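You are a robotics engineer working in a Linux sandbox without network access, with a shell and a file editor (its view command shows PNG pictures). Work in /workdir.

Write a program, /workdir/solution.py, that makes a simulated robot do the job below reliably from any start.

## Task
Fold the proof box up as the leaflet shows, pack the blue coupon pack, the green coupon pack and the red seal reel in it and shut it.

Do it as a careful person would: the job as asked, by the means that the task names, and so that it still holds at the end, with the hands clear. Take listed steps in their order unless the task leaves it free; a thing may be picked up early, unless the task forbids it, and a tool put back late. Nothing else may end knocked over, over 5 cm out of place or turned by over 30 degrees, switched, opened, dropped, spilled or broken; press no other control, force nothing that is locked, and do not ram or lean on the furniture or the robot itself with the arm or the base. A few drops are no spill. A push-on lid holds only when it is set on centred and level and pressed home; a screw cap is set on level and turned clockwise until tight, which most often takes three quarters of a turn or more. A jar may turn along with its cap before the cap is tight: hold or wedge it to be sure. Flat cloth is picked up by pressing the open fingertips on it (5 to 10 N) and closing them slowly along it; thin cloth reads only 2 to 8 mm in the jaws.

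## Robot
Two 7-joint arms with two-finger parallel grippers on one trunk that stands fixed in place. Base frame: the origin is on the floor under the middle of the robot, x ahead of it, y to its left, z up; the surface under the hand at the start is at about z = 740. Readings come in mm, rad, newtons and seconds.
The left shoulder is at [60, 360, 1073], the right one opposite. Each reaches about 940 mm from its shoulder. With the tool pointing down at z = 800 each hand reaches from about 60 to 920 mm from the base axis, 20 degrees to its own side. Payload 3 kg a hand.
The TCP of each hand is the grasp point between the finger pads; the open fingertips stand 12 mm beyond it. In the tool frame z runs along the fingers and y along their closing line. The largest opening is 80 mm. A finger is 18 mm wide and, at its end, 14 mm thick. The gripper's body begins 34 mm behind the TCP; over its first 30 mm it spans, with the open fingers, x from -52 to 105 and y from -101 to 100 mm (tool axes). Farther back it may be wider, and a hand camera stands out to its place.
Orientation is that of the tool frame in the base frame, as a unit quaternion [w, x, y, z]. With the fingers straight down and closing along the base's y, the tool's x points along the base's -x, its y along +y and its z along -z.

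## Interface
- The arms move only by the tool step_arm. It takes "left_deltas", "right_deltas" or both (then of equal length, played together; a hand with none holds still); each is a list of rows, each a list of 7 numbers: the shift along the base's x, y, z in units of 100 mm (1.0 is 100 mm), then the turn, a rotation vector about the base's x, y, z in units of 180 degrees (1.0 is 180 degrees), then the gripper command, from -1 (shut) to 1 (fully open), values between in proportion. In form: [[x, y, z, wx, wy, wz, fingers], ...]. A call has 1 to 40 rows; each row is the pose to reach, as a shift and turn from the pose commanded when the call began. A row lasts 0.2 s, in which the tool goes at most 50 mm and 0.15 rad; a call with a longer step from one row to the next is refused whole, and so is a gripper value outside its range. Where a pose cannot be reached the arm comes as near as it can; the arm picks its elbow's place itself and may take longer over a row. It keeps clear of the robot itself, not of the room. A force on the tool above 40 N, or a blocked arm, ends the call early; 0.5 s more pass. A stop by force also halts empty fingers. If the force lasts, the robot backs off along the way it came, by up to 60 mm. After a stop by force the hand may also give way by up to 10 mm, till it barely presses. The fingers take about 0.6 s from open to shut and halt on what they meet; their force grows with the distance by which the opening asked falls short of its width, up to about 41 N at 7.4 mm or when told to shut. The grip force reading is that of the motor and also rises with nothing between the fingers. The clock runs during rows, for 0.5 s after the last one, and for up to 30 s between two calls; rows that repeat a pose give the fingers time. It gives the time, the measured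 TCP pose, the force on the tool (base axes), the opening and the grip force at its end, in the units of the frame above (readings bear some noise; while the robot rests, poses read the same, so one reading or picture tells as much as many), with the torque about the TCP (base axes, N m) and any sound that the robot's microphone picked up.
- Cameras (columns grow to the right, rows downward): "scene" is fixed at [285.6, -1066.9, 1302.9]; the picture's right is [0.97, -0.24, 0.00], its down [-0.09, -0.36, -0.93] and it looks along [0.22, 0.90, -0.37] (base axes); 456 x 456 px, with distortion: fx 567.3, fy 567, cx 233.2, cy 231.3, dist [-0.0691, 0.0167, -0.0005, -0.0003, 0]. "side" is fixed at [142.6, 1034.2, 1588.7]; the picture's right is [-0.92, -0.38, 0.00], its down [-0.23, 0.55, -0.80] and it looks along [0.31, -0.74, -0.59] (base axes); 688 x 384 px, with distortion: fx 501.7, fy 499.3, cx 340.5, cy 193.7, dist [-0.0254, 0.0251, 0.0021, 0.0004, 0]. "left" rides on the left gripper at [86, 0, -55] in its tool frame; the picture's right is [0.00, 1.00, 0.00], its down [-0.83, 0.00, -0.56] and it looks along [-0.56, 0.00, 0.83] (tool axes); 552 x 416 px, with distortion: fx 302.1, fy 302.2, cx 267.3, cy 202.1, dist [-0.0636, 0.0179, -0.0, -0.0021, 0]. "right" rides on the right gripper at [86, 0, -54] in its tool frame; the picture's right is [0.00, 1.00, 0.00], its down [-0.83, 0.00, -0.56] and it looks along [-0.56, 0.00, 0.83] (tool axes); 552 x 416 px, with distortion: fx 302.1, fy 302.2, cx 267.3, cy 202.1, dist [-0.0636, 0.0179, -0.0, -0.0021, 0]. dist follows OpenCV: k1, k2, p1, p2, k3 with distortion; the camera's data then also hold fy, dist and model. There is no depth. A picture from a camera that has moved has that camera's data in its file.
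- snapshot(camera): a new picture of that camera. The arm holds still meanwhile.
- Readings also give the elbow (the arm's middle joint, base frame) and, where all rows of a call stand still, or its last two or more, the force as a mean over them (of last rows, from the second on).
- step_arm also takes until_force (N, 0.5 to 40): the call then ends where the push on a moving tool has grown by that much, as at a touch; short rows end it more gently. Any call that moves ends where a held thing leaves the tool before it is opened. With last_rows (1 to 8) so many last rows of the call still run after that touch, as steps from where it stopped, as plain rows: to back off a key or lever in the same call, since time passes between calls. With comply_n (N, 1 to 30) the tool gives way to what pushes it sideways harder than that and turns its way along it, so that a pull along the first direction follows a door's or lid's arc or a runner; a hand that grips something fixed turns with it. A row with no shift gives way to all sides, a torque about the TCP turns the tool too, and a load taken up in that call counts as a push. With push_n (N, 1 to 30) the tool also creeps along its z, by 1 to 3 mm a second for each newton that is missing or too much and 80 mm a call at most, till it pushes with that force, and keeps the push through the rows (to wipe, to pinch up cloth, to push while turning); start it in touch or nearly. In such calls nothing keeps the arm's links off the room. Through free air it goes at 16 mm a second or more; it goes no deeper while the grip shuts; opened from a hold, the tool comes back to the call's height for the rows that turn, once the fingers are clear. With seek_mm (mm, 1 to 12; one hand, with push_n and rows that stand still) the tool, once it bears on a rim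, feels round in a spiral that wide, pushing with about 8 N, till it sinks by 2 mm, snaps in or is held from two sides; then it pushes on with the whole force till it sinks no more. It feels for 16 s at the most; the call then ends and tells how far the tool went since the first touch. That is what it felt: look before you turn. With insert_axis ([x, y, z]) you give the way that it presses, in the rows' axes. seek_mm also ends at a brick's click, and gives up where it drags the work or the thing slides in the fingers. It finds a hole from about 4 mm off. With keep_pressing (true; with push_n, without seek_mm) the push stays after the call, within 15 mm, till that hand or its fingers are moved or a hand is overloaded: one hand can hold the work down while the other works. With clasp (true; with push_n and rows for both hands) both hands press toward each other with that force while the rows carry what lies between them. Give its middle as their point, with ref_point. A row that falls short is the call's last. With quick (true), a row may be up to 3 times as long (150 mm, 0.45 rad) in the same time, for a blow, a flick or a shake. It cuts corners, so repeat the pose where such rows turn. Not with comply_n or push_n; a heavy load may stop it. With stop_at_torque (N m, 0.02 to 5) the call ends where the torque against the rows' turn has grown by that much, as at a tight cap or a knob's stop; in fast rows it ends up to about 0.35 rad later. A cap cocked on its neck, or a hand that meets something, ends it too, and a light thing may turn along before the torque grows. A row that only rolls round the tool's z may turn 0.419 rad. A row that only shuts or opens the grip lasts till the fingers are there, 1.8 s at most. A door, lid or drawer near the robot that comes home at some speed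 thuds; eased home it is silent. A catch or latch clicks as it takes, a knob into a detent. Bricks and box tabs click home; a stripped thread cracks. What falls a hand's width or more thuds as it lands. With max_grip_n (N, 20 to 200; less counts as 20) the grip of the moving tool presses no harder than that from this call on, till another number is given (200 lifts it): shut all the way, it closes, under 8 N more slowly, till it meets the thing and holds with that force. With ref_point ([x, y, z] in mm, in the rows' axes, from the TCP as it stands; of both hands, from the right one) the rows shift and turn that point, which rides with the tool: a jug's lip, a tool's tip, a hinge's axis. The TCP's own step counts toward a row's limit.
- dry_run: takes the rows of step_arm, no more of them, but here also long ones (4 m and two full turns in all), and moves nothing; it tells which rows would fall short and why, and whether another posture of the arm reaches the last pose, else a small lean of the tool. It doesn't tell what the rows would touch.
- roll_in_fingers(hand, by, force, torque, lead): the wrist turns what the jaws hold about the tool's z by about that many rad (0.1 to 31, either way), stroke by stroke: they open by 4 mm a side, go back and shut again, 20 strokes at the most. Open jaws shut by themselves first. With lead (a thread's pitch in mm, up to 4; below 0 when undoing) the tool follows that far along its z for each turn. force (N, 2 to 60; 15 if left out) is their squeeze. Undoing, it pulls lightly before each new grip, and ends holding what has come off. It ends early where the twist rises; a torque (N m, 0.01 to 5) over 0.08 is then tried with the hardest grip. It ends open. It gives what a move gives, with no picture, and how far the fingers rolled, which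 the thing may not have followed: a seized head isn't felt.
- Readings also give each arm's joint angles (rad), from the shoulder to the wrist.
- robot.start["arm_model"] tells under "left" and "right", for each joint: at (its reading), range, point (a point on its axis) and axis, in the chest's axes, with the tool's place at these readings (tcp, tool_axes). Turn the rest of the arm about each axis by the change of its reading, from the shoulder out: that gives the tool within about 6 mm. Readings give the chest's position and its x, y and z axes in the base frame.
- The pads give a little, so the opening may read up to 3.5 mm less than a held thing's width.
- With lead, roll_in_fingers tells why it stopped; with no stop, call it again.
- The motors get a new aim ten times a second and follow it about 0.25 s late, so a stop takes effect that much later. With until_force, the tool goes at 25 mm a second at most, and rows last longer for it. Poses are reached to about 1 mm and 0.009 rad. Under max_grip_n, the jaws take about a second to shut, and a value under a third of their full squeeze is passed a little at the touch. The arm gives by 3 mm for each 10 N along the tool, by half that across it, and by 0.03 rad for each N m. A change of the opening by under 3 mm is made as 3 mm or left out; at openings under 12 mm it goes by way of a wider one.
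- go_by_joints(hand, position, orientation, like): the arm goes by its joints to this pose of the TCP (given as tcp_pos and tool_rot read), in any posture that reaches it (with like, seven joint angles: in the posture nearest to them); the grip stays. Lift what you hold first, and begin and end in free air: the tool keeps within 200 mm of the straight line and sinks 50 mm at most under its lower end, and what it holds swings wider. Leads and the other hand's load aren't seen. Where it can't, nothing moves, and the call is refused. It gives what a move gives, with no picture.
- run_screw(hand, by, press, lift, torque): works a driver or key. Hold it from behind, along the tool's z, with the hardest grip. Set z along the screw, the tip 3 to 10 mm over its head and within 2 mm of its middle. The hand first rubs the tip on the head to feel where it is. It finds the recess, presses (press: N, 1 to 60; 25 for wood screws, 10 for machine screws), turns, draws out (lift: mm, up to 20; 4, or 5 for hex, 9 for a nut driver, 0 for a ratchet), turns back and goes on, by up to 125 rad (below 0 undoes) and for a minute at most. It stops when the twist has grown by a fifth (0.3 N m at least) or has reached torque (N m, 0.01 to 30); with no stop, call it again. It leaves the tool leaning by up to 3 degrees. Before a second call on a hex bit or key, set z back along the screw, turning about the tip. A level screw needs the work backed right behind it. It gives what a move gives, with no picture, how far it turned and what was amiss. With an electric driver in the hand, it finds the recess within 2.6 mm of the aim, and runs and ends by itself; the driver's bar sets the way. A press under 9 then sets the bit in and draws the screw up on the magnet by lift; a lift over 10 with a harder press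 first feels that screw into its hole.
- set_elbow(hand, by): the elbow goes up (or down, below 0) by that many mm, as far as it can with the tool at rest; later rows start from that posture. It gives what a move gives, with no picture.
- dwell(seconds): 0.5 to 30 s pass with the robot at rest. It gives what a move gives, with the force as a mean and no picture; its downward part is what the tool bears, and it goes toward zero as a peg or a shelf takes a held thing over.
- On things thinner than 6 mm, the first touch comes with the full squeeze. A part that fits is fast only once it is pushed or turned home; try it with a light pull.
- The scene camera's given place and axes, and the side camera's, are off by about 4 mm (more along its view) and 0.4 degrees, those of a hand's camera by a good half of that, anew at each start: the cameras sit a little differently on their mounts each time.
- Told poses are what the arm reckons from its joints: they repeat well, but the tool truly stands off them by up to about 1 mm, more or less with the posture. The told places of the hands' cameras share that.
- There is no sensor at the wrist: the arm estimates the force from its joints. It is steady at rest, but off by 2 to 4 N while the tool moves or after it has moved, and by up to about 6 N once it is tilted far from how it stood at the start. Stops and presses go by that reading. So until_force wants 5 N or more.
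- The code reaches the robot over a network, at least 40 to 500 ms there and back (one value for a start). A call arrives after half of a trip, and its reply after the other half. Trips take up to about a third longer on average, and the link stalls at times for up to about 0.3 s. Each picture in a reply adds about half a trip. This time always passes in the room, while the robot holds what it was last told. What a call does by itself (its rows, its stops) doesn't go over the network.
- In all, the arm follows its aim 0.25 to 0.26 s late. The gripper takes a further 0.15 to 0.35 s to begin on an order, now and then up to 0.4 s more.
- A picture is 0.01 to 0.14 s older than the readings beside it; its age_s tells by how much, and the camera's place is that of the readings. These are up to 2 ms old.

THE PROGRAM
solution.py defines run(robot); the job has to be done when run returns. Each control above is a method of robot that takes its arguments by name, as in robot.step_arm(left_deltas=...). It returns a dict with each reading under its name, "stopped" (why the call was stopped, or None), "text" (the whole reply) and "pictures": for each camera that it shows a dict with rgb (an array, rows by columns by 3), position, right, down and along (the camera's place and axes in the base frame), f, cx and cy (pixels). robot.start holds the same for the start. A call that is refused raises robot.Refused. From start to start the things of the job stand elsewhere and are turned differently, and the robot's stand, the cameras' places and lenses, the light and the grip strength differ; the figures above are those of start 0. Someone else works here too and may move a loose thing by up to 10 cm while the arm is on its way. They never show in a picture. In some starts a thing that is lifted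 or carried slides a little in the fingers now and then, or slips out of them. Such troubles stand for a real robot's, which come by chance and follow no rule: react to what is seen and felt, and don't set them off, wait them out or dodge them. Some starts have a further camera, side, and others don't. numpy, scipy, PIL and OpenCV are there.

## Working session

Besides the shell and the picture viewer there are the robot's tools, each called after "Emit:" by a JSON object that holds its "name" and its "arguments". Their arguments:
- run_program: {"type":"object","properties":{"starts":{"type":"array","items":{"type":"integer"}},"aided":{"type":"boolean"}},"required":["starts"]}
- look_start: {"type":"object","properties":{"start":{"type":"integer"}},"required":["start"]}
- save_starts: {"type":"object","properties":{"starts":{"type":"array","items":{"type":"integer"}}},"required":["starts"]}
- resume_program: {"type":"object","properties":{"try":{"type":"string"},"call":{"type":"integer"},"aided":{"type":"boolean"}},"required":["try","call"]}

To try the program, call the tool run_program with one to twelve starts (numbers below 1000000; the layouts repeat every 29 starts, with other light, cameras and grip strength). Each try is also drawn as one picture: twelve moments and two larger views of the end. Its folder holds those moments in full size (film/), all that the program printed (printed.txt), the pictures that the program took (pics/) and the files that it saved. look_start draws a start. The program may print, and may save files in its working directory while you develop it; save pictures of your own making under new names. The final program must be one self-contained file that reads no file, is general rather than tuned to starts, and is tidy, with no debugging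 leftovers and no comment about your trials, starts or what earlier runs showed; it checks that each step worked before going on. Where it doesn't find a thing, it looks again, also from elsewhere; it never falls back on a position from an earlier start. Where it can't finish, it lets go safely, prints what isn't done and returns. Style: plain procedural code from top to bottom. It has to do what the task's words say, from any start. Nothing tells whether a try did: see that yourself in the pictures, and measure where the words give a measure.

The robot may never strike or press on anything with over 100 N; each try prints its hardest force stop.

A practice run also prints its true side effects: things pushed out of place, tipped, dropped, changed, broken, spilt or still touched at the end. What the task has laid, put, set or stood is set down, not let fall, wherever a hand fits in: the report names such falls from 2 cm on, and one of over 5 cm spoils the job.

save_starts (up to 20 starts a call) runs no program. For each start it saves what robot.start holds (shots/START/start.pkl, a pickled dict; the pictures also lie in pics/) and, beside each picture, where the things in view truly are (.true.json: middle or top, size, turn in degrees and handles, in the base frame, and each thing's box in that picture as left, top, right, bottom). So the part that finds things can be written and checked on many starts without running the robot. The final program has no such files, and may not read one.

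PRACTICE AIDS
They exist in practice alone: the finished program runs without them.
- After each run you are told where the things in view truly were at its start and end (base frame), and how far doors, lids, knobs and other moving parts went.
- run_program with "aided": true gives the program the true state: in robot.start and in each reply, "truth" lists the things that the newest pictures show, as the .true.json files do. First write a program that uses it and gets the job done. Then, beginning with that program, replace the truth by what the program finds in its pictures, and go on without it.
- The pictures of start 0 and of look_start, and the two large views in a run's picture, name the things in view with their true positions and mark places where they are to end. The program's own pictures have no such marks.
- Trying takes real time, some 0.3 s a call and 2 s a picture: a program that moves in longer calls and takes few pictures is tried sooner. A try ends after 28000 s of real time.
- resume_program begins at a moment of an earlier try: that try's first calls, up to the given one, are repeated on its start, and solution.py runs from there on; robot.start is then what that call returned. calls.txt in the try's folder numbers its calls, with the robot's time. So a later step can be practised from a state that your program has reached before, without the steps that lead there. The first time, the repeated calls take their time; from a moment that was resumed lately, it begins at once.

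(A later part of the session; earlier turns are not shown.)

View /workdir/dev/a.png

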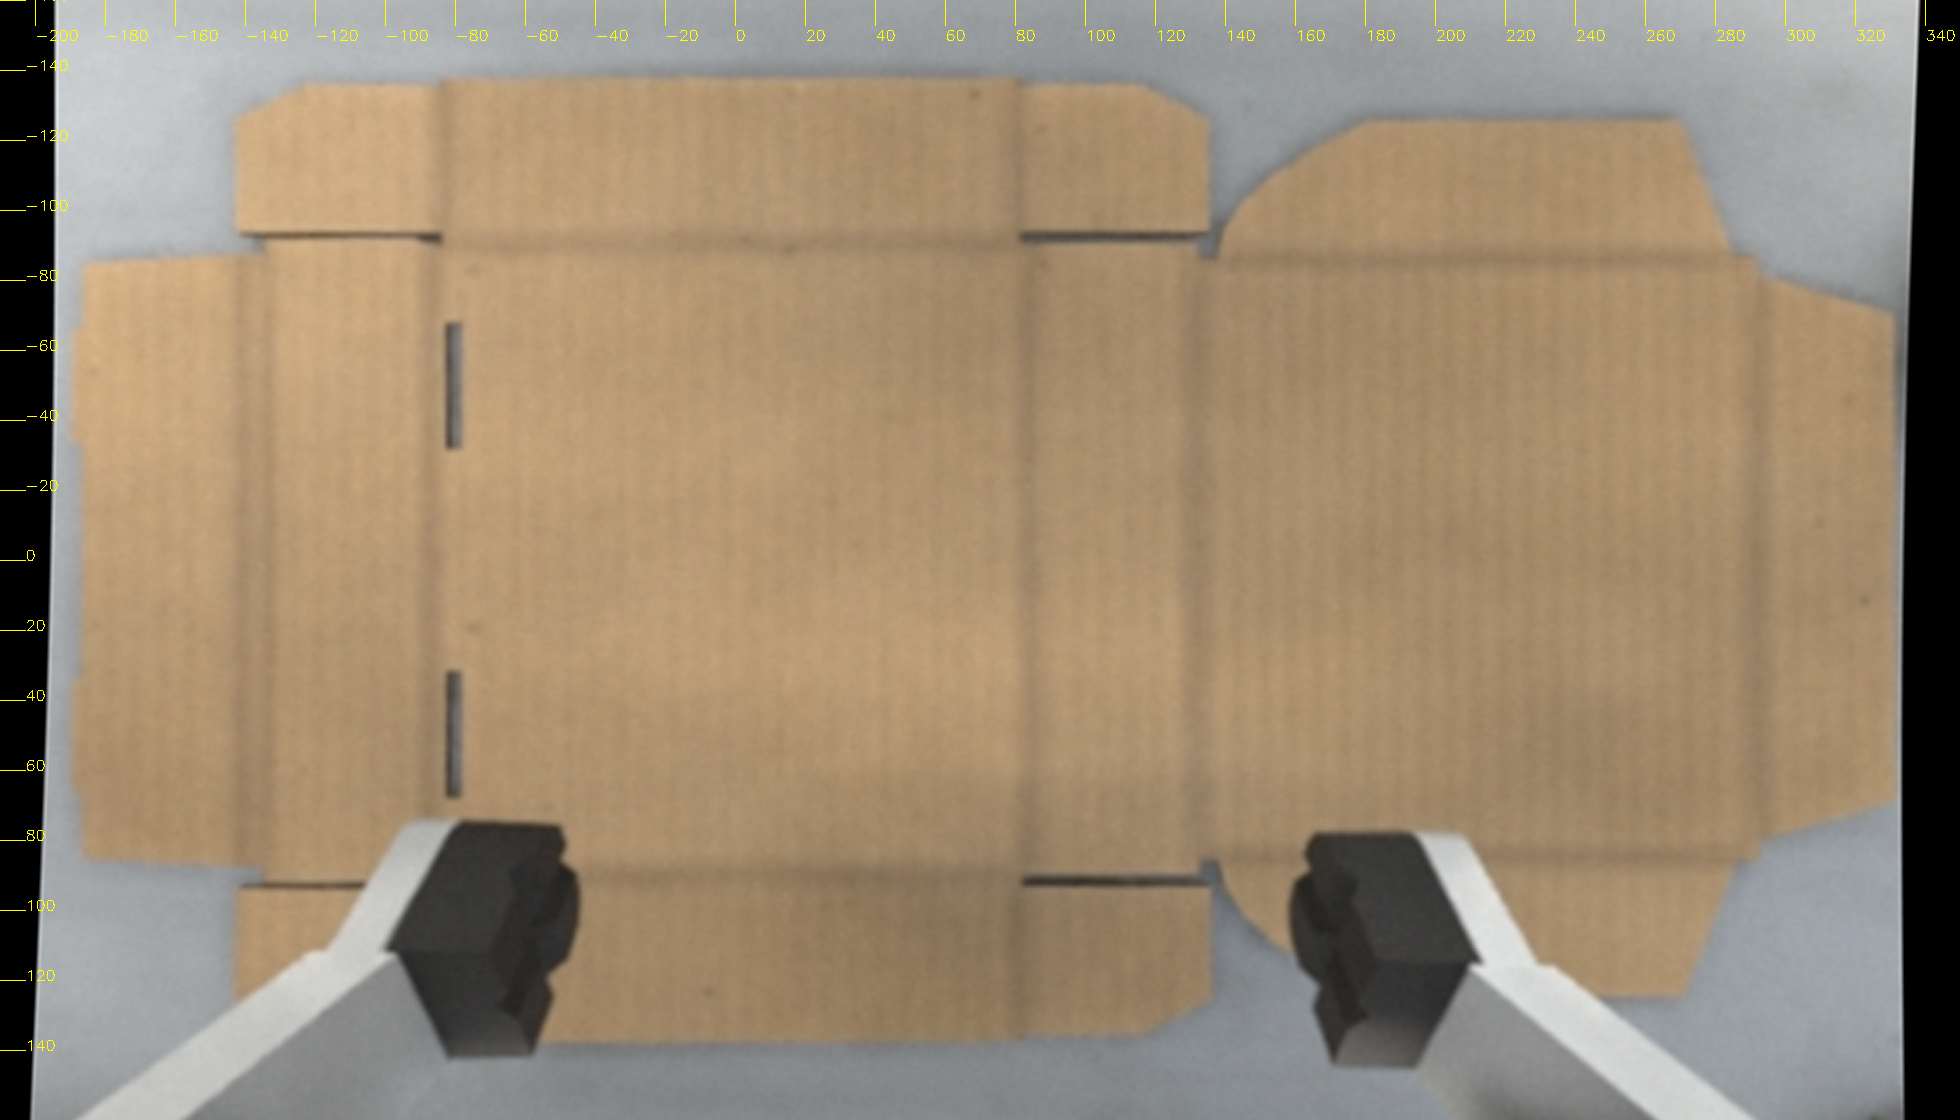

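```bash
cd /workdir
cat > dev/lib1.py <<'EOF'
import numpy as np, cv2, json, pickle
from scipy.spatial.transform import Rotation as Rot, Slerp
S = {}
HANDS=('left','right')
def quat2R(q): return Rot.from_quat([q[1],q[2],q[3],q[0]]).as_matrix()
def meas(h): return np.array(S['r'][h+'_tcp_pos'],float),quat2R(S['r'][h+'_tool_rot'])
def init(robot):
    S['robot']=robot; S['r']=robot.start; S['T']={}
    S['cmd']={h:meas(h)+(min(80,robot.start[h+'_width']),) for h in HANDS}
    note(robot.start)
def note(r):
    S['r']=r
    for t in r.get('truth',[]) or []: S['T'][t['name'].replace('proof box ','')]=t
def tool(z,x):
    z=np.array(z,float); z/=np.linalg.norm(z); x=np.array(x,float); x=x-z*(x@z); x/=np.linalg.norm(x)
    return np.column_stack([x,np.cross(z,x),z])
def rx(d): return Rot.from_euler('x',d,degrees=True).as_matrix()
def ry(d): return Rot.from_euler('y',d,degrees=True).as_matrix()
def rz(d): return Rot.from_euler('z',d,degrees=True).as_matrix()
def down(cam_deg):
    a=np.radians(cam_deg); return tool([0,0,-1],[np.cos(a),np.sin(a),0])
def setbox(x=None,y=None,yaw=None):
    if x is None:
        t=S['T']['proof box']; x,y=t['centre'][:2]; yaw=t['yaw']
    S['o']=np.array([x,y,740.]); S['B']=rz(yaw)
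def W(p,R,w,at=(0,0,12)):
    R=S['B']@R
    return (S['o']+S['B']@np.array(p,float)-R@np.array(at,float),R,w)
def inbox(h,at=(0,0,12)):
    p,R=meas(h); return S['B'].T@(p+R@np.array(at,float)-S['o'])
def play(left=None,right=None,step=40,turn=0.14,tag='',**kw):
    ways={h:(w if isinstance(w,list) else [w]) for h,w in (('left',left),('right',right)) if w is not None}
    n=max(len(w) for w in ways.values())
    for h in ways: ways[h]=[S['cmd'][h]]+ways[h]+[ways[h][-1]]*(n-len(ways[h]))
    seq={h:[] for h in ways}
    for i in range(n):
        k=1
        for w in ways.values():
            k=max(k,np.linalg.norm(w[i+1][0]-w[i][0])/step,Rot.from_matrix(w[i+1][1]@w[i][1].T).magnitude()/turn)
        k=int(np.ceil(k-1e-6))
        for h,w in ways.items():
            rv=Rot.from_matrix(w[i+1][1]@w[i][1].T).as_rotvec()
            for j in range(1,k+1):
                t=j/k
                seq[h].append((w[i][0]*(1-t)+w[i+1][0]*t,Rot.from_rotvec(rv*t).as_matrix()@w[i][1],w[i][2]*(1-t)+w[i+1][2]*t))
    m=len(next(iter(seq.values())))
    for a in range(0,m,40):
        args={}
        for h in seq:
            p0,R0,_=S['cmd'][h]
            args[h+'_deltas']=[[float(v) for v in list((p-p0)/100)+list(Rot.from_matrix(R@R0.T).as_rotvec()/np.pi)+[np.clip(w/40-1,-1,1)]] for p,R,w in seq[h][a:a+40]]
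        r=S['robot'].step_arm(**args,**kw); note(r)
        for h in seq:
            S['cmd'][h]=seq[h][a:a+40][-1]
            if r['stopped'] or 'push_n' in kw or 'comply_n' in kw: S['cmd'][h]=meas(h)+(S['cmd'][h][2],)
        if r['stopped']: break
    for h in seq:
        e=meas(h)[0]-seq[h][-1][0]
        print(f"[{r['time']:.0f}] {tag} {h[0]} tip",np.round(inbox(h),1),'err',np.round(S['B'].T@e,1),'rot %.1f'%np.degrees(Rot.from_matrix(meas(h)[1]@seq[h][-1][1].T).magnitude()),'F',np.round(S['B'].T@np.array(r[h+'_force']),1),'w',r[h+'_width'],r['stopped'] or '', [ (k,r[k]) for k in r if 'sound' in k or 'short' in k])
    return r
def here(h,d=(0,0,0),w=None):
    p,R,w0=S['cmd'][h]; return (p+S['B']@np.array(d,float),R,w0 if w is None else w)
def look(cam='scene',tag=''):
    r=S['robot'].snapshot(camera=cam); note(r)
    seen={t['name'].replace('proof box ','') for t in r.get('truth',[])}
    b=S['T'].get('proof box')
    if b: print('   TRUE',tag,b['centre'],b['yaw'],b['tilt'],{''.join(x[0] for x in k.split()) if k not in('lid',) else k:int(t['now']) for k,t in S['T'].items() if 'now' in t and k in seen and abs(t['now'])>0.6})
    return r
EOF
cat > dev/e1.py <<'EOF'
def run(robot):
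    init(robot); setbox(510,-61,0.75)
    RL=rx(-20)@down(90); RR=rx(0)@ry(4)@down(-90)
    print(RR)
    play(left=W([20,70,100],RL,0),right=W([110,-70,100],RR,80))
    print(S['r']['text'])
    play(left=W([20,70,15],RL,0))
    play(left=W([20,70,-5],RL,0),until_force=8,tag='touch')
    print(S['r']['text'])
    play(left=here('left',[0,0,-4]))
    at=(0,-40,12) if RR[0,1]<0 else (0,40,12)
    play(right=W([146,-60,15],RR,80,at))
    play(right=W([146,-60,-5],RR,80,at),until_force=6,tag='touch')
    print(inbox('right',at))
    look('right')
    z=inbox('right',at)[2]
    play(right=W([146,-60,z+1.0],RR,80,at))
    play(right=W([130,-60,z+1.0],RR,80,at),until_force=7,tag='edge')
    x=inbox('right',at)[0]; print(inbox('right',at))
    look('right')
    def arc(a,r=48): return W([x-49+r*np.cos(np.radians(a)),-60,z+1+r*np.sin(np.radians(a))],RR,80,at)
    play(right=[arc(a) for a in (0,3,6,10,15,20)]); look('right')
    play(right=[arc(a) for a in (25,30,35,40,45)]); look('right')
    play(right=here('right',[15,0,0])); look('right'); robot.dwell(seconds=3); look('right'); look('scene')
EOF
cat dev/lib1.py dev/e1.py > solution.py
```

```text
(no output)
```

Emit:
{"name": "run_program", "arguments": {"starts": [22], "aided": true}}

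```text
start 22: the program crashed; ended at 9 s after 7 calls; force stops 0; side effects: proof box is still touched; picture: runs/004_start22/film.png
truly, at the start (base frame, mm): proof box middle [510.0, -61.0, 741.0], turned 1.0 degrees; blue coupon pack middle [430.0, 335.0, 750.0], turned 130.0 degrees; proof box inside top [510.0, -59.0, 743.0], turned 1.0 degrees; green coupon pack middle [722.0, 280.0, 750.0], turned 160.0 degrees; red seal reel middle [462.0, -420.0, 751.0], turned 150.0 degrees; leaflet middle [796.0, -174.0, 873.0], turned -97.0 degrees; proof box right front ear middle [627.0, -172.0, 741.0], turned to -0.0 degrees (shut 90.0, open 0.0); proof box inner wall middle [512.0, -226.0, 741.0], turned to 0.0 degrees (shut 90.0, open 0.0); proof box wall top middle [512.0, -199.0, 741.0], turned to -0.0 degrees (shut 90.0, open 0.0); proof box front wall middle [511.0, -172.0, 741.0], turned to -0.0 degrees (shut 90.0, open 0.0); proof box lid flap middle [506.0, 256.0, 741.0], turned to 0.0 degrees (shut 90.0, open 0.0); proof box lid middle [507.0, 155.0, 741.0], turned to 0.0 degrees (shut 90.0, open 0.0); proof box right side middle [626.0, -60.0, 741.0], turned to 0.0 degrees (shut 90.0, open 0.0); proof box left lid wing middle [402.0, 157.0, 741.0], turned to 0.0 degrees (shut 90.0, open 0.0); proof box left front ear middle [396.0, -175.0, 741.0], turned to -0.0 degrees (shut 90.0, open 0.0); proof box right lid wing middle [613.0, 160.0, 741.0], turned to 0.0 degrees (shut 90.0, open 0.0)
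truly, at the end (base frame, mm): proof box middle [510.0, -61.0, 741.0], turned 1.0 degrees; blue coupon pack middle [430.0, 335.0, 750.0], turned 130.0 degrees; proof box inside top [510.0, -59.0, 743.0], turned 1.0 degrees; green coupon pack middle [722.0, 280.0, 750.0], turned 160.0 degrees; red seal reel middle [462.0, -420.0, 751.0], turned 150.0 degrees; proof box back wall middle [509.0, 50.0, 741.0], turned to 0.0 degrees (shut 90.0, open 0.0); proof box right front ear middle [627.0, -172.0, 742.0], turned to -0.0 degrees (shut 90.0, open 0.0); proof box right side middle [626.0, -60.0, 742.0], turned to 0.0 degrees (shut 90.0, open 0.0); proof box right back ear middle [625.0, 50.0, 742.0], turned to 0.0 degrees (shut 90.0, open 0.0); proof box front wall middle [512.0, -172.0, 742.0], turned to 0.0 degrees (shut 90.0, open 0.0); proof box wall top middle [512.0, -199.0, 742.0], turned to -0.0 degrees (shut 90.0, open 0.0); proof box left back ear middle [394.0, 48.0, 742.0], turned to 0.0 degrees (shut 90.0, open 0.0); proof box lid middle [508.0, 155.0, 741.0], turned to -0.0 degrees (shut 90.0, open 0.0); proof box inner wall middle [512.0, -226.0, 742.0], turned to -0.0 degrees (shut 90.0, open 0.0); proof box left side middle [395.0, -62.0, 742.0], turned to 0.0 degrees (shut 90.0, open 0.0); proof box right lid wing middle [613.0, 160.0, 741.0], turned to 0.0 degrees (shut 90.0, open 0.0)
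truly, parts that move: proof box right front ear turns from 90 (shut) to 0 (open) degrees: -0 at the start, -0 to -0 on the way, -0 at the end; proof box inner wall turns from 90 (shut) to 0 (open) degrees: 0 at the start, 0 to 0 on the way, -0 at the end; proof box wall top turns from 90 (shut) to 0 (open) degrees: -0 at the start, -0 to -0 on the way, -0 at the end; proof box front wall turns from 90 (shut) to 0 (open) degrees: -0 at the start, -0 to -0 on the way, 0 at the end; proof box lid flap turns from 90 (shut) to 0 (open) degrees: 0 at the start, 0 to 0 on the way, 0 at the end; proof box lid turns from 90 (shut) to 0 (open) degrees: 0 at the start, 0 to 0 on the way, -0 at the end; proof box right side turns from 90 (shut) to 0 (open) degrees: 0 at the start, 0 to 0 on the way, 0 at the end; proof box left lid wing turns from 90 (shut) to 0 (open) degrees: 0 at the start, 0 to 0 on the way, 0 at the end
1, 0.0002], [0.0001, 1.0, -0.0001], [-0.0002, 0.0001, 1.0]]
[4]  l tip [19.4 69.6 14.8] err [-0.5 -0.4 -0.2] rot 0.1 F [-0.4 -1.9  1.1] w 0.0  []
[6] touch l tip [20.1 69.8  6.3] err [ 0.2 -0.2 11.3] rot 0.1 F [ 1.8 -0.8 -0.5] w 0.0 stopped in row 1 (left hand): the force on the tool changed by as much as was asked; the commanded pose now lies on the row's line, as far along as the tool got []
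time: 5.5
left_tcp_pos: [529.2, 13.2, 757.6]
left_tool_rot: [0.123, 0.692, 0.701, -0.123]
left_force: [1.8, -0.8, -0.5]
left_ft_torque: [-0.05, 0.06, 0.03]
left_width: 0.0
left_grip_force: 34.1
left_joint angles: [0.255, 0.674, 0.368, 2.152, 0.41, 0.182, -1.431]
left_elbow: [302.0, 267.1, 1272.1]
right_tcp_pos: [621.7, -129.3, 851.9]
right_tool_rot: [0.027, 0.712, -0.702, -0.025]
right_force: [-0.7, 1.6, -0.5]
right_ft_torque: [-0.12, -0.03, 0.15]
right_width: 80.0
right_grip_force: 0.1
right_joint angles: [0.096, 0.532, 0.304, 1.941, -0.187, 0.768, -1.082]
right_elbow: [285.0, -313.9, 1305.0]
left joints allow a turn about the tool's z of: [3.316, -4.014]
chest position: [0.1, 0.1, 1072.9]
chest axes: [[1.0, 0.0, 0.0], [0.0, 1.0, 0.0], [0.0, 0.0, 1.0]]
stopped in row 1 (left hand): the force on the tool changed by as much as was asked; the commanded pose now lies on the row's line, as far along as the tool got
[6]  l tip [20.3 69.7  6.1] err [ 0.1 -0.1  3.8] rot 0.2 F [-0.9  0.3  8.1] w 0.0  []
[8]  r tip [106.5 -59.8  18. ] err [0.5 0.2 0.2] rot 0.3 F [1.8 1.5 0.1] w 80.0  []
[9] touch r tip [105.9 -59.4   4.2] err [-0.2  0.6  6.4] rot 0.1 F [-0.6  1.3  0.4] w 80.0 stopped in row 1 (right hand): the force on the tool changed by as much as was asked; the commanded pose now lies on the row's line, as far along as the tool got []
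[145.78311596 -59.44777013   1.40214451]
   TRUE  [510.0, -61.0, 741.0] 1.0 0 {}
Traceback (most recent call last):
  File "solution.py", line 84, in run
    z=inbox('right',at)[2]
      ~~~~~^^^^^^^^^^^^
  File "solution.py", line 30, in inbox
    p,R=meas(h); return S['B'].T@(p+R@np.array(at,float)-S['o'])
        ~~~~^^^
  File "solution.py", line 6, in meas
    def meas(h): return np.array(S['r'][h+'_tcp_pos'],float),quat2R(S['r'][h+'_tool_rot'])
                                 ~~~~~~^^^^^^^^^^^^^^
KeyError: 'right_tcp_pos'
```

```bash
cd /workdir; python3 - <<'EOF'
s=open('dev/lib1.py').read()
s=s.replace("    S['r']=r\n    for t in","    S['r']={**S['r'],**r}\n    for t in")
s=s.replace("r['stopped'] or '',","(r['stopped'] or '')[:90].replace('the force on the tool changed by as much as was asked; the commanded pose now','touch'),")
s=s.replace(", [ (k,r[k]) for k in r if 'sound' in k or 'short' in k])",",*[l for l in r['text'].split('\\n') if not l.startswith(('time','left_','right_','chest','stopped','left joints','right joints'))])")
open('dev/lib1.py','w').write(s)
s=open('dev/e1.py').read()
s=s.replace("    print(S['r']['text'])\n","").replace("    print(RR)\n","")
open('dev/e1.py','w').write(s)
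EOF
cat dev/lib1.py dev/e1.py > solution.py
```

```text
(no output)
```

Emit:
{"name": "run_program", "arguments": {"starts": [22], "aided": true}}

```text
start 22: the program ran to its end; ended at 20 s after 19 calls; force stops 0; side effects: proof box is still touched; picture: runs/005_start22/film.png
truly, at the start (base frame, mm): proof box middle [510.0, -61.0, 741.0], turned 1.0 degrees; blue coupon pack middle [430.0, 335.0, 750.0], turned 130.0 degrees; proof box inside top [510.0, -59.0, 743.0], turned 1.0 degrees; green coupon pack middle [722.0, 280.0, 750.0], turned 160.0 degrees; red seal reel middle [462.0, -420.0, 751.0], turned 150.0 degrees; leaflet middle [796.0, -174.0, 873.0], turned -97.0 degrees; proof box right front ear middle [627.0, -172.0, 741.0], turned to -0.0 degrees (shut 90.0, open 0.0); proof box inner wall middle [512.0, -226.0, 741.0], turned to 0.0 degrees (shut 90.0, open 0.0); proof box wall top middle [512.0, -199.0, 741.0], turned to -0.0 degrees (shut 90.0, open 0.0); proof box front wall middle [511.0, -172.0, 741.0], turned to -0.0 degrees (shut 90.0, open 0.0); proof box lid flap middle [506.0, 256.0, 741.0], turned to 0.0 degrees (shut 90.0, open 0.0); proof box lid middle [507.0, 155.0, 741.0], turned to 0.0 degrees (shut 90.0, open 0.0); proof box right side middle [626.0, -60.0, 741.0], turned to 0.0 degrees (shut 90.0, open 0.0); proof box left lid wing middle [402.0, 157.0, 741.0], turned to 0.0 degrees (shut 90.0, open 0.0); proof box left front ear middle [396.0, -175.0, 741.0], turned to -0.0 degrees (shut 90.0, open 0.0); proof box right lid wing middle [613.0, 160.0, 741.0], turned to 0.0 degrees (shut 90.0, open 0.0)
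truly, at the end (base frame, mm): proof box middle [503.0, -61.0, 741.0], turned -1.0 degrees; blue coupon pack middle [430.0, 335.0, 750.0], turned 130.0 degrees; proof box inside top [503.0, -59.0, 743.0], turned -1.0 degrees; green coupon pack middle [722.0, 280.0, 750.0], turned 160.0 degrees; red seal reel middle [462.0, -420.0, 751.0], turned 150.0 degrees; proof box back wall middle [506.0, 50.0, 741.0], turned to 0.0 degrees (shut 90.0, open 0.0); proof box right front ear middle [616.0, -176.0, 742.0], turned to 0.0 degrees (shut 90.0, open 0.0); proof box right side middle [619.0, -64.0, 742.0], turned to 0.0 degrees (shut 90.0, open 0.0); proof box right back ear middle [621.0, 46.0, 742.0], turned to 0.0 degrees (shut 90.0, open 0.0); proof box front wall middle [501.0, -172.0, 742.0], turned to 0.0 degrees (shut 90.0, open 0.0); proof box wall top middle [500.0, -199.0, 742.0], turned to -0.0 degrees (shut 90.0, open 0.0); proof box lid middle [509.0, 155.0, 741.0], turned to -0.0 degrees (shut 90.0, open 0.0); proof box left back ear middle [391.0, 52.0, 742.0], turned to 0.0 degrees (shut 90.0, open 0.0); proof box inner wall middle [499.0, -226.0, 742.0], turned to -0.0 degrees (shut 90.0, open 0.0); proof box left side middle [388.0, -58.0, 742.0], turned to 0.0 degrees (shut 90.0, open 0.0); proof box right lid wing middle [614.0, 156.0, 742.0], turned to 0.0 degrees (shut 90.0, open 0.0)
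truly, parts that move: proof box right front ear turns from 90 (shut) to 0 (open) degrees: -0 at the start, -0 to -0 on the way, 0 at the end; proof box inner wall turns from 90 (shut) to 0 (open) degrees: 0 at the start, 0 to 0 on the way, -0 at the end; proof box wall top turns from 90 (shut) to 0 (open) degrees: -0 at the start, -0 to -0 on the way, -0 at the end; proof box front wall turns from 90 (shut) to 0 (open) degrees: -0 at the start, -0 to -0 on the way, 0 at the end; proof box lid flap turns from 90 (shut) to 0 (open) degrees: 0 at the start, 0 to 0 on the way, 0 at the end; proof box lid turns from 90 (shut) to 0 (open) degrees: 0 at the start, 0 to 0 on the way, -0 at the end; proof box right side turns from 90 (shut) to 0 (open) degrees: 0 at the start, 0 to 0 on the way, 0 at the end; proof box left lid wing turns from 90 (shut) to 0 (open) degrees: 0 at the start, 0 to 0 on the way, 0 at the end
[3]  l tip [ 19.9  69.5 100.9] err [-0.1 -0.6  0.9] rot 0.1 F [ 0.7 -1.5 -0.9] w 0.0 
[3]  r tip [109.8 -69.9 100.5] err [-0.2  0.   0.5] rot 0.1 F [0.  1.2 1.1] w 80.0 
[4]  l tip [20.2 69.8 14.9] err [ 0.2 -0.2 -0.1] rot 0.0 F [-0.6 -2.6  0.7] w 0.0 
[6] touch l tip [20.3 70.   6.1] err [ 0.4  0.  11.1] rot 0.2 F [ 1.7 -0.9 -0.9] w 0.0 stopped in row 1 (left hand): the force on the tool changed by as much as was asked; the c
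[6]  l tip [20.5 69.8  5.9] err [ 0.1 -0.2  3.8] rot 0.2 F [-1.1  0.4  8. ] w 0.0 
[8]  r tip [106.3 -59.9  18.3] err [0.2 0.1 0.5] rot 0.3 F [1.7 1.3 0. ] w 80.0 
[9] touch r tip [105.4 -59.7   4.1] err [-0.7  0.3  6.3] rot 0.2 F [-1.   1.6  0.5] w 80.0 stopped in row 1 (right hand): the force on the tool changed by as much as was asked; the 
[145.30035408 -59.79640456   1.35828056]
   TRUE  [510.0, -61.0, 741.0] 1.0 0 {}
[10]  r tip [106.1 -60.8   4.9] err [-0.  -0.8 -0.2] rot 0.2 F [ 1.1  1.1 -1.3] w 80.0 
[11] edge r tip [ 90.9 -60.7   5.1] err [ 0.8 -0.7 -0. ] rot 0.2 F [-0.4  0.4 -1.3] w 80.0 
[130.78588882 -60.80650262   2.35828056]
   TRUE  [503.0, -61.0, 741.0] -1.0 0 {}
[13]  r tip [ 87.7 -60.5  20.8] err [ 0.7 -0.6 -0.7] rot 0.2 F [ 1.5  1.1 -1.8] w 80.0 
   TRUE  [503.0, -61.0, 741.0] -1.0 0 {}
[15]  r tip [ 76.5 -60.3  38.4] err [ 0.7 -0.3 -0.7] rot 0.2 F [-0.6  0.7 -0.2] w 80.0 
   TRUE  [503.0, -61.0, 741.0] -1.0 0 {}
[16]  r tip [ 91.  -60.   38.7] err [ 0.2 -0.  -0.4] rot 0.3 F [-0.1  1.4 -1.6] w 80.0 
   TRUE  [503.0, -61.0, 741.0] -1.0 0 {}
   TRUE  [503.0, -61.0, 741.0] -1.0 0 {}
   TRUE  [503.0, -61.0, 741.0] -1.0 0 {}
```

```bash
cd /workdir; cat > dev/mont.py <<'EOF'
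import sys,glob,cv2,numpy as np,os
# usage: mont.py run cols scale pattern-or-indices...
run=sys.argv[1]
d=sorted(glob.glob('runs/*'))[-1] if run=='last' else glob.glob(f'runs/{int(run):03d}_*')[0]
cols=int(sys.argv[2]); sc=float(sys.argv[3])
allf=sorted(f for f in glob.glob(d+'/pics/*.png') if not os.path.basename(f).startswith('000'))
fs=[]
for a in sys.argv[4:]:
    if ':' in a:
        i,j=a.split(':'); fs+=allf[int(i) if i else None:int(j) if j else None]
    elif a.lstrip('-').isdigit(): fs.append(allf[int(a)])
    else: fs+=sorted(glob.glob(d+'/'+a))
ims=[]
for f in fs:
    im=cv2.imread(f)
    if 'left' in f or 'right' in f: im=im[::-1,::-1]
    im=np.clip(im*min(2.0,125/max(1,np.median(im))),0,255).astype(np.uint8)
    im=cv2.resize(im,None,fx=sc,fy=sc,interpolation=cv2.INTER_CUBIC if sc>1 else cv2.INTER_AREA)
    cv2.putText(im,os.path.basename(f)[:-4],(4,16),0,0.55,(0,255,255),2); ims.append(im)
H=max(i.shape[0] for i in ims); Wd=max(i.shape[1] for i in ims)
rows=(len(ims)+cols-1)//cols
o=np.zeros((rows*H,cols*Wd,3),np.uint8)
for k,i in enumerate(ims): o[k//cols*H:k//cols*H+i.shape[0],k%cols*Wd:k%cols*Wd+i.shape[1]]=i
cv2.imwrite('dev/a.png',o); print(d,o.shape,len(allf))
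EOF
python3 dev/mont.py last 3 1 0 1 -1
```

```text
runs/005_start22 (456, 1656, 3) 7
```

View /workdir/dev/a.png

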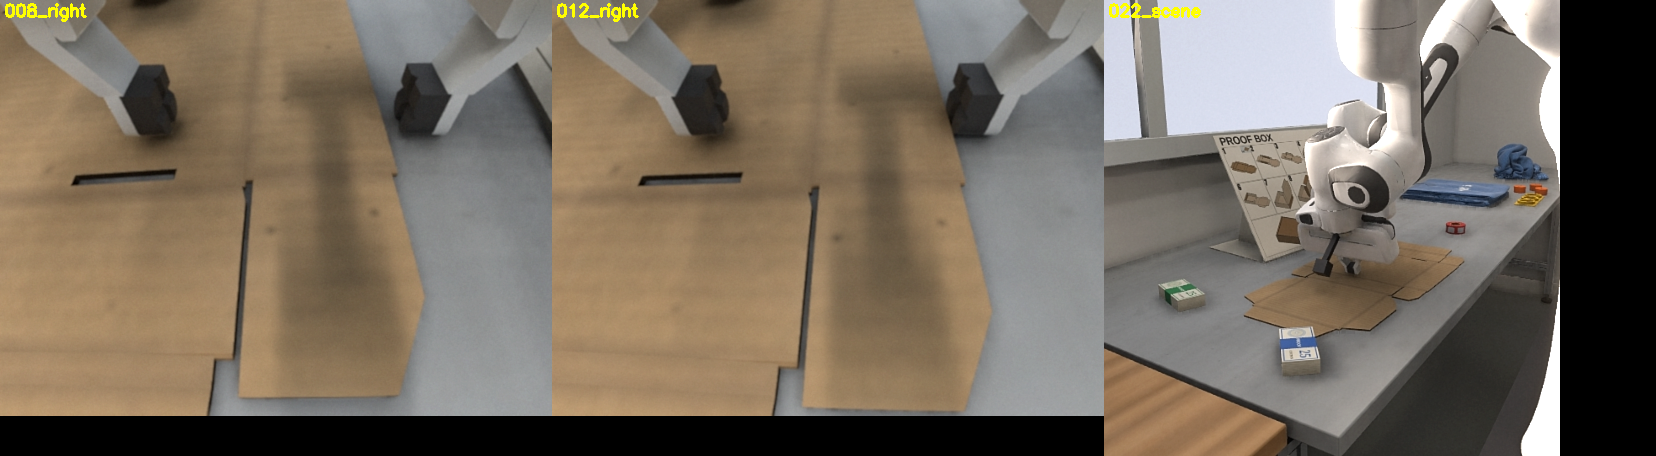

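```bash
cd /workdir; cat > dev/e1.py <<'EOF'
def run(robot):
    init(robot); setbox(510,-61,0.75)
    RL=rx(-20)@down(90); RR=ry(4)@down(-90)
    play(left=W([-40,60,100],RL,0),right=W([110,-60,100],RR,80))
    play(left=W([-40,60,15],RL,0))
    play(left=W([-40,60,-5],RL,0),until_force=8,tag='touch')
    play(left=here('left',[0,0,-11]))
    at=(0,-40,12) if RR[0,1]<0 else (0,40,12)
    Y=-30
    play(right=W([146,Y,15],RR,80,at))
    play(right=W([146,Y,-5],RR,80,at),until_force=6,tag='touch')
    z=inbox('right',at)[2]+0.3
    play(right=W([146,Y,z],RR,80,at))
    for x in (140,139,138,137):
        play(right=[W([x,Y,z],RR,80,at)]*3)
    look('right')
    def arc(a,r=45.5): return W([91.5+r*np.cos(np.radians(a)),Y,z+r*np.sin(np.radians(a))],RR,80,at)
    play(right=[arc(a) for a in (0,3,6,10,15,20)]); look('right')
    play(right=[arc(a) for a in (25,30,35,40,45)]); look('right')
    play(right=here('right',[15,0,0])); look('right'); robot.dwell(seconds=3); look('right'); look('scene')
EOF
cat dev/lib1.py dev/e1.py > solution.py
```

```text
(no output)
```

Emit:
{"name": "run_program", "arguments": {"starts": [22], "aided": true}}

```text
start 22: the program ran to its end; ended at 24 s after 21 calls; force stops 0; side effects: proof box is still touched; picture: runs/006_start22/film.png
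truly, at the start (base frame, mm): proof box middle [510.0, -61.0, 741.0], turned 1.0 degrees; blue coupon pack middle [430.0, 335.0, 750.0], turned 130.0 degrees; proof box inside top [510.0, -59.0, 743.0], turned 1.0 degrees; green coupon pack middle [722.0, 280.0, 750.0], turned 160.0 degrees; red seal reel middle [462.0, -420.0, 751.0], turned 150.0 degrees; leaflet middle [796.0, -174.0, 873.0], turned -97.0 degrees; proof box right front ear middle [627.0, -172.0, 741.0], turned to -0.0 degrees (shut 90.0, open 0.0); proof box inner wall middle [512.0, -226.0, 741.0], turned to 0.0 degrees (shut 90.0, open 0.0); proof box wall top middle [512.0, -199.0, 741.0], turned to -0.0 degrees (shut 90.0, open 0.0); proof box front wall middle [511.0, -172.0, 741.0], turned to -0.0 degrees (shut 90.0, open 0.0); proof box lid flap middle [506.0, 256.0, 741.0], turned to 0.0 degrees (shut 90.0, open 0.0); proof box lid middle [507.0, 155.0, 741.0], turned to 0.0 degrees (shut 90.0, open 0.0); proof box right side middle [626.0, -60.0, 741.0], turned to 0.0 degrees (shut 90.0, open 0.0); proof box left lid wing middle [402.0, 157.0, 741.0], turned to 0.0 degrees (shut 90.0, open 0.0); proof box left front ear middle [396.0, -175.0, 741.0], turned to -0.0 degrees (shut 90.0, open 0.0); proof box right lid wing middle [613.0, 160.0, 741.0], turned to 0.0 degrees (shut 90.0, open 0.0)
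truly, at the end (base frame, mm): proof box middle [508.0, -62.0, 741.0], turned 0.0 degrees; blue coupon pack middle [430.0, 335.0, 750.0], turned 130.0 degrees; proof box inside top [508.0, -60.0, 743.0], turned 0.0 degrees; green coupon pack middle [722.0, 280.0, 750.0], turned 160.0 degrees; red seal reel middle [462.0, -420.0, 751.0], turned 150.0 degrees; proof box right side middle [624.0, -62.0, 742.0], turned to 0.0 degrees (shut 90.0, open 0.0); proof box back wall middle [509.0, 49.0, 741.0], turned to 0.0 degrees (shut 90.0, open 0.0); proof box left back ear middle [393.0, 49.0, 742.0], turned to 0.1 degrees (shut 90.0, open 0.0); proof box right front ear middle [624.0, -175.0, 742.0], turned to 0.0 degrees (shut 90.0, open 0.0); proof box left side middle [393.0, -61.0, 742.0], turned to 0.1 degrees (shut 90.0, open 0.0); proof box front wall middle [508.0, -173.0, 742.0], turned to 0.1 degrees (shut 90.0, open 0.0); proof box right back ear middle [624.0, 48.0, 742.0], turned to 0.1 degrees (shut 90.0, open 0.0); proof box wall top middle [508.0, -200.0, 742.0], turned to -0.0 degrees (shut 90.0, open 0.0); proof box lid middle [509.0, 155.0, 741.0], turned to -0.0 degrees (shut 90.0, open 0.0); proof box left lid wing middle [404.0, 158.0, 742.0], turned to 0.0 degrees (shut 90.0, open 0.0); proof box inner wall middle [508.0, -227.0, 742.0], turned to -0.0 degrees (shut 90.0, open 0.0)
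truly, parts that move: proof box right front ear turns from 90 (shut) to 0 (open) degrees: -0 at the start, -0 to -0 on the way, 0 at the end; proof box inner wall turns from 90 (shut) to 0 (open) degrees: 0 at the start, 0 to 0 on the way, -0 at the end; proof box wall top turns from 90 (shut) to 0 (open) degrees: -0 at the start, -0 to -0 on the way, -0 at the end; proof box front wall turns from 90 (shut) to 0 (open) degrees: -0 at the start, -0 to 0.1 on the way, 0.1 at the end; proof box lid flap turns from 90 (shut) to 0 (open) degrees: 0 at the start, 0 to 0 on the way, 0 at the end; proof box lid turns from 90 (shut) to 0 (open) degrees: 0 at the start, -0.1 to 0 on the way, -0 at the end; proof box right side turns from 90 (shut) to 0 (open) degrees: 0 at the start, 0 to 0.1 on the way, 0 at the end; proof box left lid wing turns from 90 (shut) to 0 (open) degrees: 0 at the start, 0 to 0 on the way, 0 at the end
[3]  l tip [-40.4  59.7  99.9] err [-0.4 -0.3 -0.1] rot 0.2 F [ 0.1 -1.8 -1.9] w 0.0 
[3]  r tip [110.1 -60.  100.5] err [0.2 0.  0.5] rot 0.3 F [-0.7  0.2  0.7] w 80.0 
[4]  l tip [-39.5  60.1  15.5] err [0.4 0.1 0.5] rot 0.1 F [ 0.7  0.2 -0.5] w 0.0 
[6] touch l tip [-40.   60.7   6.3] err [-0.1  0.7 11.3] rot 0.1 F [ 2.3 -0.9  0. ] w 0.0 stopped in row 1 (left hand): the force on the tool changed by as much as was asked; the c
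[6]  l tip [-38.8  59.2   5.5] err [ 1.2 -1.5 10.2] rot 0.4 F [-3.   2.5 25.9] w 0.0 
[8]  r tip [105.8 -30.1  18.4] err [-0.2 -0.1  0.6] rot 0.3 F [ 0.2  0.1 -1.4] w 80.0 
[9] touch r tip [105.2 -30.3   4.2] err [-0.8 -0.3  6.4] rot 0.3 F [ 1.  -0.1  1.7] w 80.0 stopped in row 1 (right hand): the force on the tool changed by as much as was asked; the 
[10]  r tip [106.6 -29.5   4.4] err [0.6 0.5 0. ] rot 0.4 F [ 1.7  0.1 -0.8] w 80.0 
[11]  r tip [100.8 -30.1   4.4] err [ 0.8 -0.1  0. ] rot 0.3 F [ 0.9  0.7 -0.5] w 80.0 
[12]  r tip [ 99.6 -29.8   4.5] err [0.6 0.2 0.1] rot 0.3 F [ 2.  -0.   0.9] w 80.0 
[14]  r tip [ 98.8 -30.3   4.5] err [ 0.8 -0.3  0.1] rot 0.3 F [ 1.8 -0.3  0. ] w 80.0 
[15]  r tip [ 97.3 -29.7   4.8] err [0.3 0.3 0.4] rot 0.3 F [ 2.3  0.8 -0.7] w 80.0 
   TRUE  [508.0, -62.0, 741.0] 0.0 0 {}
[17]  r tip [ 94.8 -30.   19.7] err [ 0.5 -0.1 -0.2] rot 0.4 F [ 0.1  1.8 -1.3] w 80.0 
   TRUE  [508.0, -62.0, 741.0] 0.0 0 {}
[19]  r tip [ 84.4 -29.7  35.9] err [ 0.7  0.3 -0.6] rot 0.3 F [-0.8  1.8 -0.8] w 80.0 
   TRUE  [508.0, -62.0, 741.0] 0.0 0 {}
[20]  r tip [ 99.4 -29.4  36.5] err [ 0.7  0.6 -0. ] rot 0.4 F [-0.7 -0.3 -1.8] w 80.0 
   TRUE  [508.0, -62.0, 741.0] 0.0 0 {}
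   TRUE  [508.0, -62.0, 741.0] 0.0 0 {}
   TRUE  [508.0, -62.0, 741.0] 0.0 0 {}
```

```bash
cd /workdir; cat > dev/e1.py <<'EOF'
def run(robot):
    init(robot); setbox(510,-61,0.75)
    RL=ry(-15)@down(180); RR=ry(4)@down(-90)
    play(left=W([-60,20,100],RL,80),right=W([110,0,100],RR,80))
    play(left=W([-60,20,15],RL,80))
    play(left=W([-60,20,-5],RL,80),until_force=8,tag='touch')
    play(left=here('left',[0,0,-11]))
    at=(0,-40,12) if RR[0,1]<0 else (0,40,12)
    Y=10
    play(right=W([146,Y,15],RR,80,at))
    play(right=W([146,Y,-5],RR,80,at),until_force=6,tag='touch')
    z=inbox('right',at)[2]+0.3
    play(right=W([146,Y,z],RR,80,at))
    for x in (140,138,136):
        play(right=[W([x,Y,z],RR,80,at)]*3,left=here('left'))
    look('right')
    def arc(a,r=44.5): return W([91.5+r*np.cos(np.radians(a)),Y,z+r*np.sin(np.radians(a))],RR,80,at)
    play(right=[arc(a) for a in (0,3,6,10,15,20)]); look('right')
    play(right=[arc(a) for a in (25,30,35,40,45)]); look('right')
    play(right=here('right',[15,0,0])); look('right'); robot.dwell(seconds=3); look('right'); look('scene')
EOF
cat dev/lib1.py dev/e1.py > solution.py
```

```text
(no output)
```

Emit:
{"name": "run_program", "arguments": {"starts": [22], "aided": true}}

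```text
start 22: the program ran to its end; ended at 23 s after 20 calls; force stops 0; side effects: proof box is still touched; picture: runs/007_start22/film.png
truly, at the start (base frame, mm): proof box middle [510.0, -61.0, 741.0], turned 1.0 degrees; blue coupon pack middle [430.0, 335.0, 750.0], turned 130.0 degrees; proof box inside top [510.0, -59.0, 743.0], turned 1.0 degrees; green coupon pack middle [722.0, 280.0, 750.0], turned 160.0 degrees; red seal reel middle [462.0, -420.0, 751.0], turned 150.0 degrees; leaflet middle [796.0, -174.0, 873.0], turned -97.0 degrees; proof box right front ear middle [627.0, -172.0, 741.0], turned to -0.0 degrees (shut 90.0, open 0.0); proof box inner wall middle [512.0, -226.0, 741.0], turned to 0.0 degrees (shut 90.0, open 0.0); proof box wall top middle [512.0, -199.0, 741.0], turned to -0.0 degrees (shut 90.0, open 0.0); proof box front wall middle [511.0, -172.0, 741.0], turned to -0.0 degrees (shut 90.0, open 0.0); proof box lid flap middle [506.0, 256.0, 741.0], turned to 0.0 degrees (shut 90.0, open 0.0); proof box lid middle [507.0, 155.0, 741.0], turned to 0.0 degrees (shut 90.0, open 0.0); proof box right side middle [626.0, -60.0, 741.0], turned to 0.0 degrees (shut 90.0, open 0.0); proof box left lid wing middle [402.0, 157.0, 741.0], turned to 0.0 degrees (shut 90.0, open 0.0); proof box left front ear middle [396.0, -175.0, 741.0], turned to -0.0 degrees (shut 90.0, open 0.0); proof box right lid wing middle [613.0, 160.0, 741.0], turned to 0.0 degrees (shut 90.0, open 0.0)
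truly, at the end (base frame, mm): proof box middle [506.0, -62.0, 741.0], turned 1.0 degrees; blue coupon pack middle [430.0, 335.0, 750.0], turned 130.0 degrees; proof box inside top [506.0, -60.0, 743.0], turned 1.0 degrees; green coupon pack middle [722.0, 280.0, 750.0], turned 160.0 degrees; red seal reel middle [462.0, -420.0, 751.0], turned 150.0 degrees; proof box right side middle [622.0, -61.0, 742.0], turned to 1.2 degrees (shut 90.0, open 0.0); proof box left side middle [390.0, -63.0, 742.0], turned to 0.3 degrees (shut 90.0, open 0.0); proof box left back ear middle [389.0, 47.0, 742.0], turned to 0.1 degrees (shut 90.0, open 0.0); proof box back wall middle [505.0, 49.0, 742.0], turned to 0.0 degrees (shut 90.0, open 0.0); proof box right back ear middle [620.0, 49.0, 742.0], turned to 0.0 degrees (shut 90.0, open 0.0); proof box right front ear middle [623.0, -173.0, 742.0], turned to -0.0 degrees (shut 90.0, open 0.0); proof box front wall middle [507.0, -173.0, 742.0], turned to 0.0 degrees (shut 90.0, open 0.0); proof box left front ear middle [392.0, -176.0, 742.0], turned to 0.0 degrees (shut 90.0, open 0.0); proof box wall top middle [508.0, -200.0, 742.0], turned to -0.0 degrees (shut 90.0, open 0.0); proof box inner wall middle [508.0, -227.0, 742.0], turned to -0.0 degrees (shut 90.0, open 0.0); proof box lid middle [504.0, 154.0, 742.0], turned to -0.0 degrees (shut 90.0, open 0.0)
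truly, parts that move: proof box right front ear turns from 90 (shut) to 0 (open) degrees: -0 at the start, -0 to -0 on the way, -0 at the end; proof box inner wall turns from 90 (shut) to 0 (open) degrees: 0 at the start, 0 to 0 on the way, -0 at the end; proof box wall top turns from 90 (shut) to 0 (open) degrees: -0 at the start, -0 to -0 on the way, -0 at the end; proof box front wall turns from 90 (shut) to 0 (open) degrees: -0 at the start, -0 to -0 on the way, 0 at the end; proof box lid flap turns from 90 (shut) to 0 (open) degrees: 0 at the start, 0 to 0 on the way, 0 at the end; proof box lid turns from 90 (shut) to 0 (open) degrees: 0 at the start, 0 to 0 on the way, -0 at the end; proof box right side turns from 90 (shut) to 0 (open) degrees: 0 at the start, 0 to 1.2 on the way, 1.2 at the end; proof box left lid wing turns from 90 (shut) to 0 (open) degrees: 0 at the start, 0 to 0 on the way, 0 at the end
[3]  l tip [-59.8  19.6 100.4] err [ 0.2 -0.5  0.4] rot 0.3 F [ 1.  -1.1 -1.9] w 80.0 
[3]  r tip [109.9   0.2 100.1] err [-0.   0.2  0.1] rot 0.3 F [-0.5  0.7  0.9] w 80.0 
[4]  l tip [-60.   19.8  15.3] err [-0.  -0.3  0.3] rot 0.2 F [-0.6 -2.7 -0.8] w 80.0 
[6] touch l tip [-59.7  20.1   5.3] err [ 0.4  0.  10.3] rot 0.2 F [ 2.4 -0.4 -0.5] w 80.0 stopped in row 1 (left hand): the force on the tool changed by as much as was asked; the c
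[6]  l tip [-59.5  19.7   4.9] err [ 0.2 -0.3 10.6] rot 0.1 F [-1.7  6.9 23.9] w 80.0 
[8]  r tip [105.7  10.4  18.1] err [-0.4  0.4  0.3] rot 0.3 F [-0.3  0.1 -2.9] w 80.0 
[9] touch r tip [106.4  11.1   4.5] err [0.3 1.1 6.7] rot 0.2 F [ 0.2  0.7 -0.7] w 80.0 stopped in row 1 (right hand): the force on the tool changed by as much as was asked; the 
[10]  r tip [105.9   9.2   4.3] err [-0.1 -0.8 -0.5] rot 0.3 F [ 1.2  0.8 -0.7] w 80.0 
[12]  l tip [-59.5  19.5   5.3] err [ 0.2 -0.5 11. ] rot 0.1 F [ 1.4 -0.7  0.6] w 80.0 
[12]  r tip [99.8  8.7  4.2] err [-0.2 -1.3 -0.6] rot 0.3 F [ 0.   2.  -0.4] w 80.0 
[13]  l tip [-59.7  19.5   5.3] err [-0.  -0.5 11. ] rot 0.2 F [ 0.9 -0.9  0.1] w 80.0 
[13]  r tip [97.9  8.6  4.5] err [-0.1 -1.4 -0.3] rot 0.4 F [ 2.3  1.4 -1.3] w 80.0 
[14]  l tip [-59.6  19.6   5.3] err [ 0.1 -0.4 11. ] rot 0.1 F [ 0.7 -0.7  0.2] w 80.0 
[14]  r tip [96.3  8.8  4.3] err [ 0.3 -1.2 -0.5] rot 0.3 F [ 1.  -0.3 -0.7] w 80.0 
   TRUE  [507.0, -62.0, 741.0] 1.0 0 {}
[16]  r tip [92.7  8.5 19.3] err [-0.6 -1.5 -0.7] rot 0.3 F [-0.5  0.5 -2. ] w 80.0 
   TRUE  [506.0, -62.0, 741.0] 1.0 0 {'rs': 1}
[18]  r tip [82.1  8.8 36. ] err [-0.9 -1.2 -0.2] rot 0.4 F [-0.7  0.2 -0.5] w 80.0 
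   TRUE  [506.0, -62.0, 741.0] 1.0 0 {'rs': 1}
[19]  r tip [97.4  8.9 35.4] err [-0.6 -1.1 -0.8] rot 0.4 F [-1.1  0.6  0. ] w 80.0 
   TRUE  [506.0, -62.0, 741.0] 1.0 0 {'rs': 1}
   TRUE  [506.0, -62.0, 741.0] 1.0 0 {'rs': 1}
   TRUE  [506.0, -62.0, 741.0] 1.0 0 {'rs': 1}
```

```bash
cd /workdir; cat > dev/e1.py <<'EOF'
def run(robot):
    init(robot); setbox(510,-61,0.75)
    RL=ry(-15)@down(180); RR=ry(4)@down(-90)
    play(left=W([-60,20,100],RL,80),right=W([110,0,100],RR,80))
    play(left=W([-60,20,15],RL,80))
    play(left=W([-60,20,-5],RL,80),until_force=8,tag='touch')
    r=play(left=[here('left')]*3,push_n=20,keep_pressing=True)
    print(r['text'].split('\n')[-1])
    at=(0,-40,12) if RR[0,1]<0 else (0,40,12)
    Y=10
    play(right=W([146,Y,15],RR,80,at)); print(S['r']['left_force'])
    play(right=W([146,Y,-5],RR,80,at),until_force=6,tag='touch')
    z=inbox('right',at)[2]+0.3
    play(right=W([146,Y,z],RR,80,at))
    for x in (140,138,137):
        play(right=[W([x,Y,z],RR,80,at)]*3); print(S['r']['left_force'])
    look('right')
    def arc(a,r=45): return W([91.5+r*np.cos(np.radians(a)),Y,z+r*np.sin(np.radians(a))],RR,80,at)
    play(right=[arc(a) for a in (0,3,6,10,15,20)]); look('right')
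    play(right=[arc(a) for a in (25,30,35,40,45)]); look('right')
    play(right=here('right',[15,0,0])); look('right'); robot.dwell(seconds=3); look('right'); look('scene')
EOF
cat dev/lib1.py dev/e1.py > solution.py
```

```text
(no output)
```

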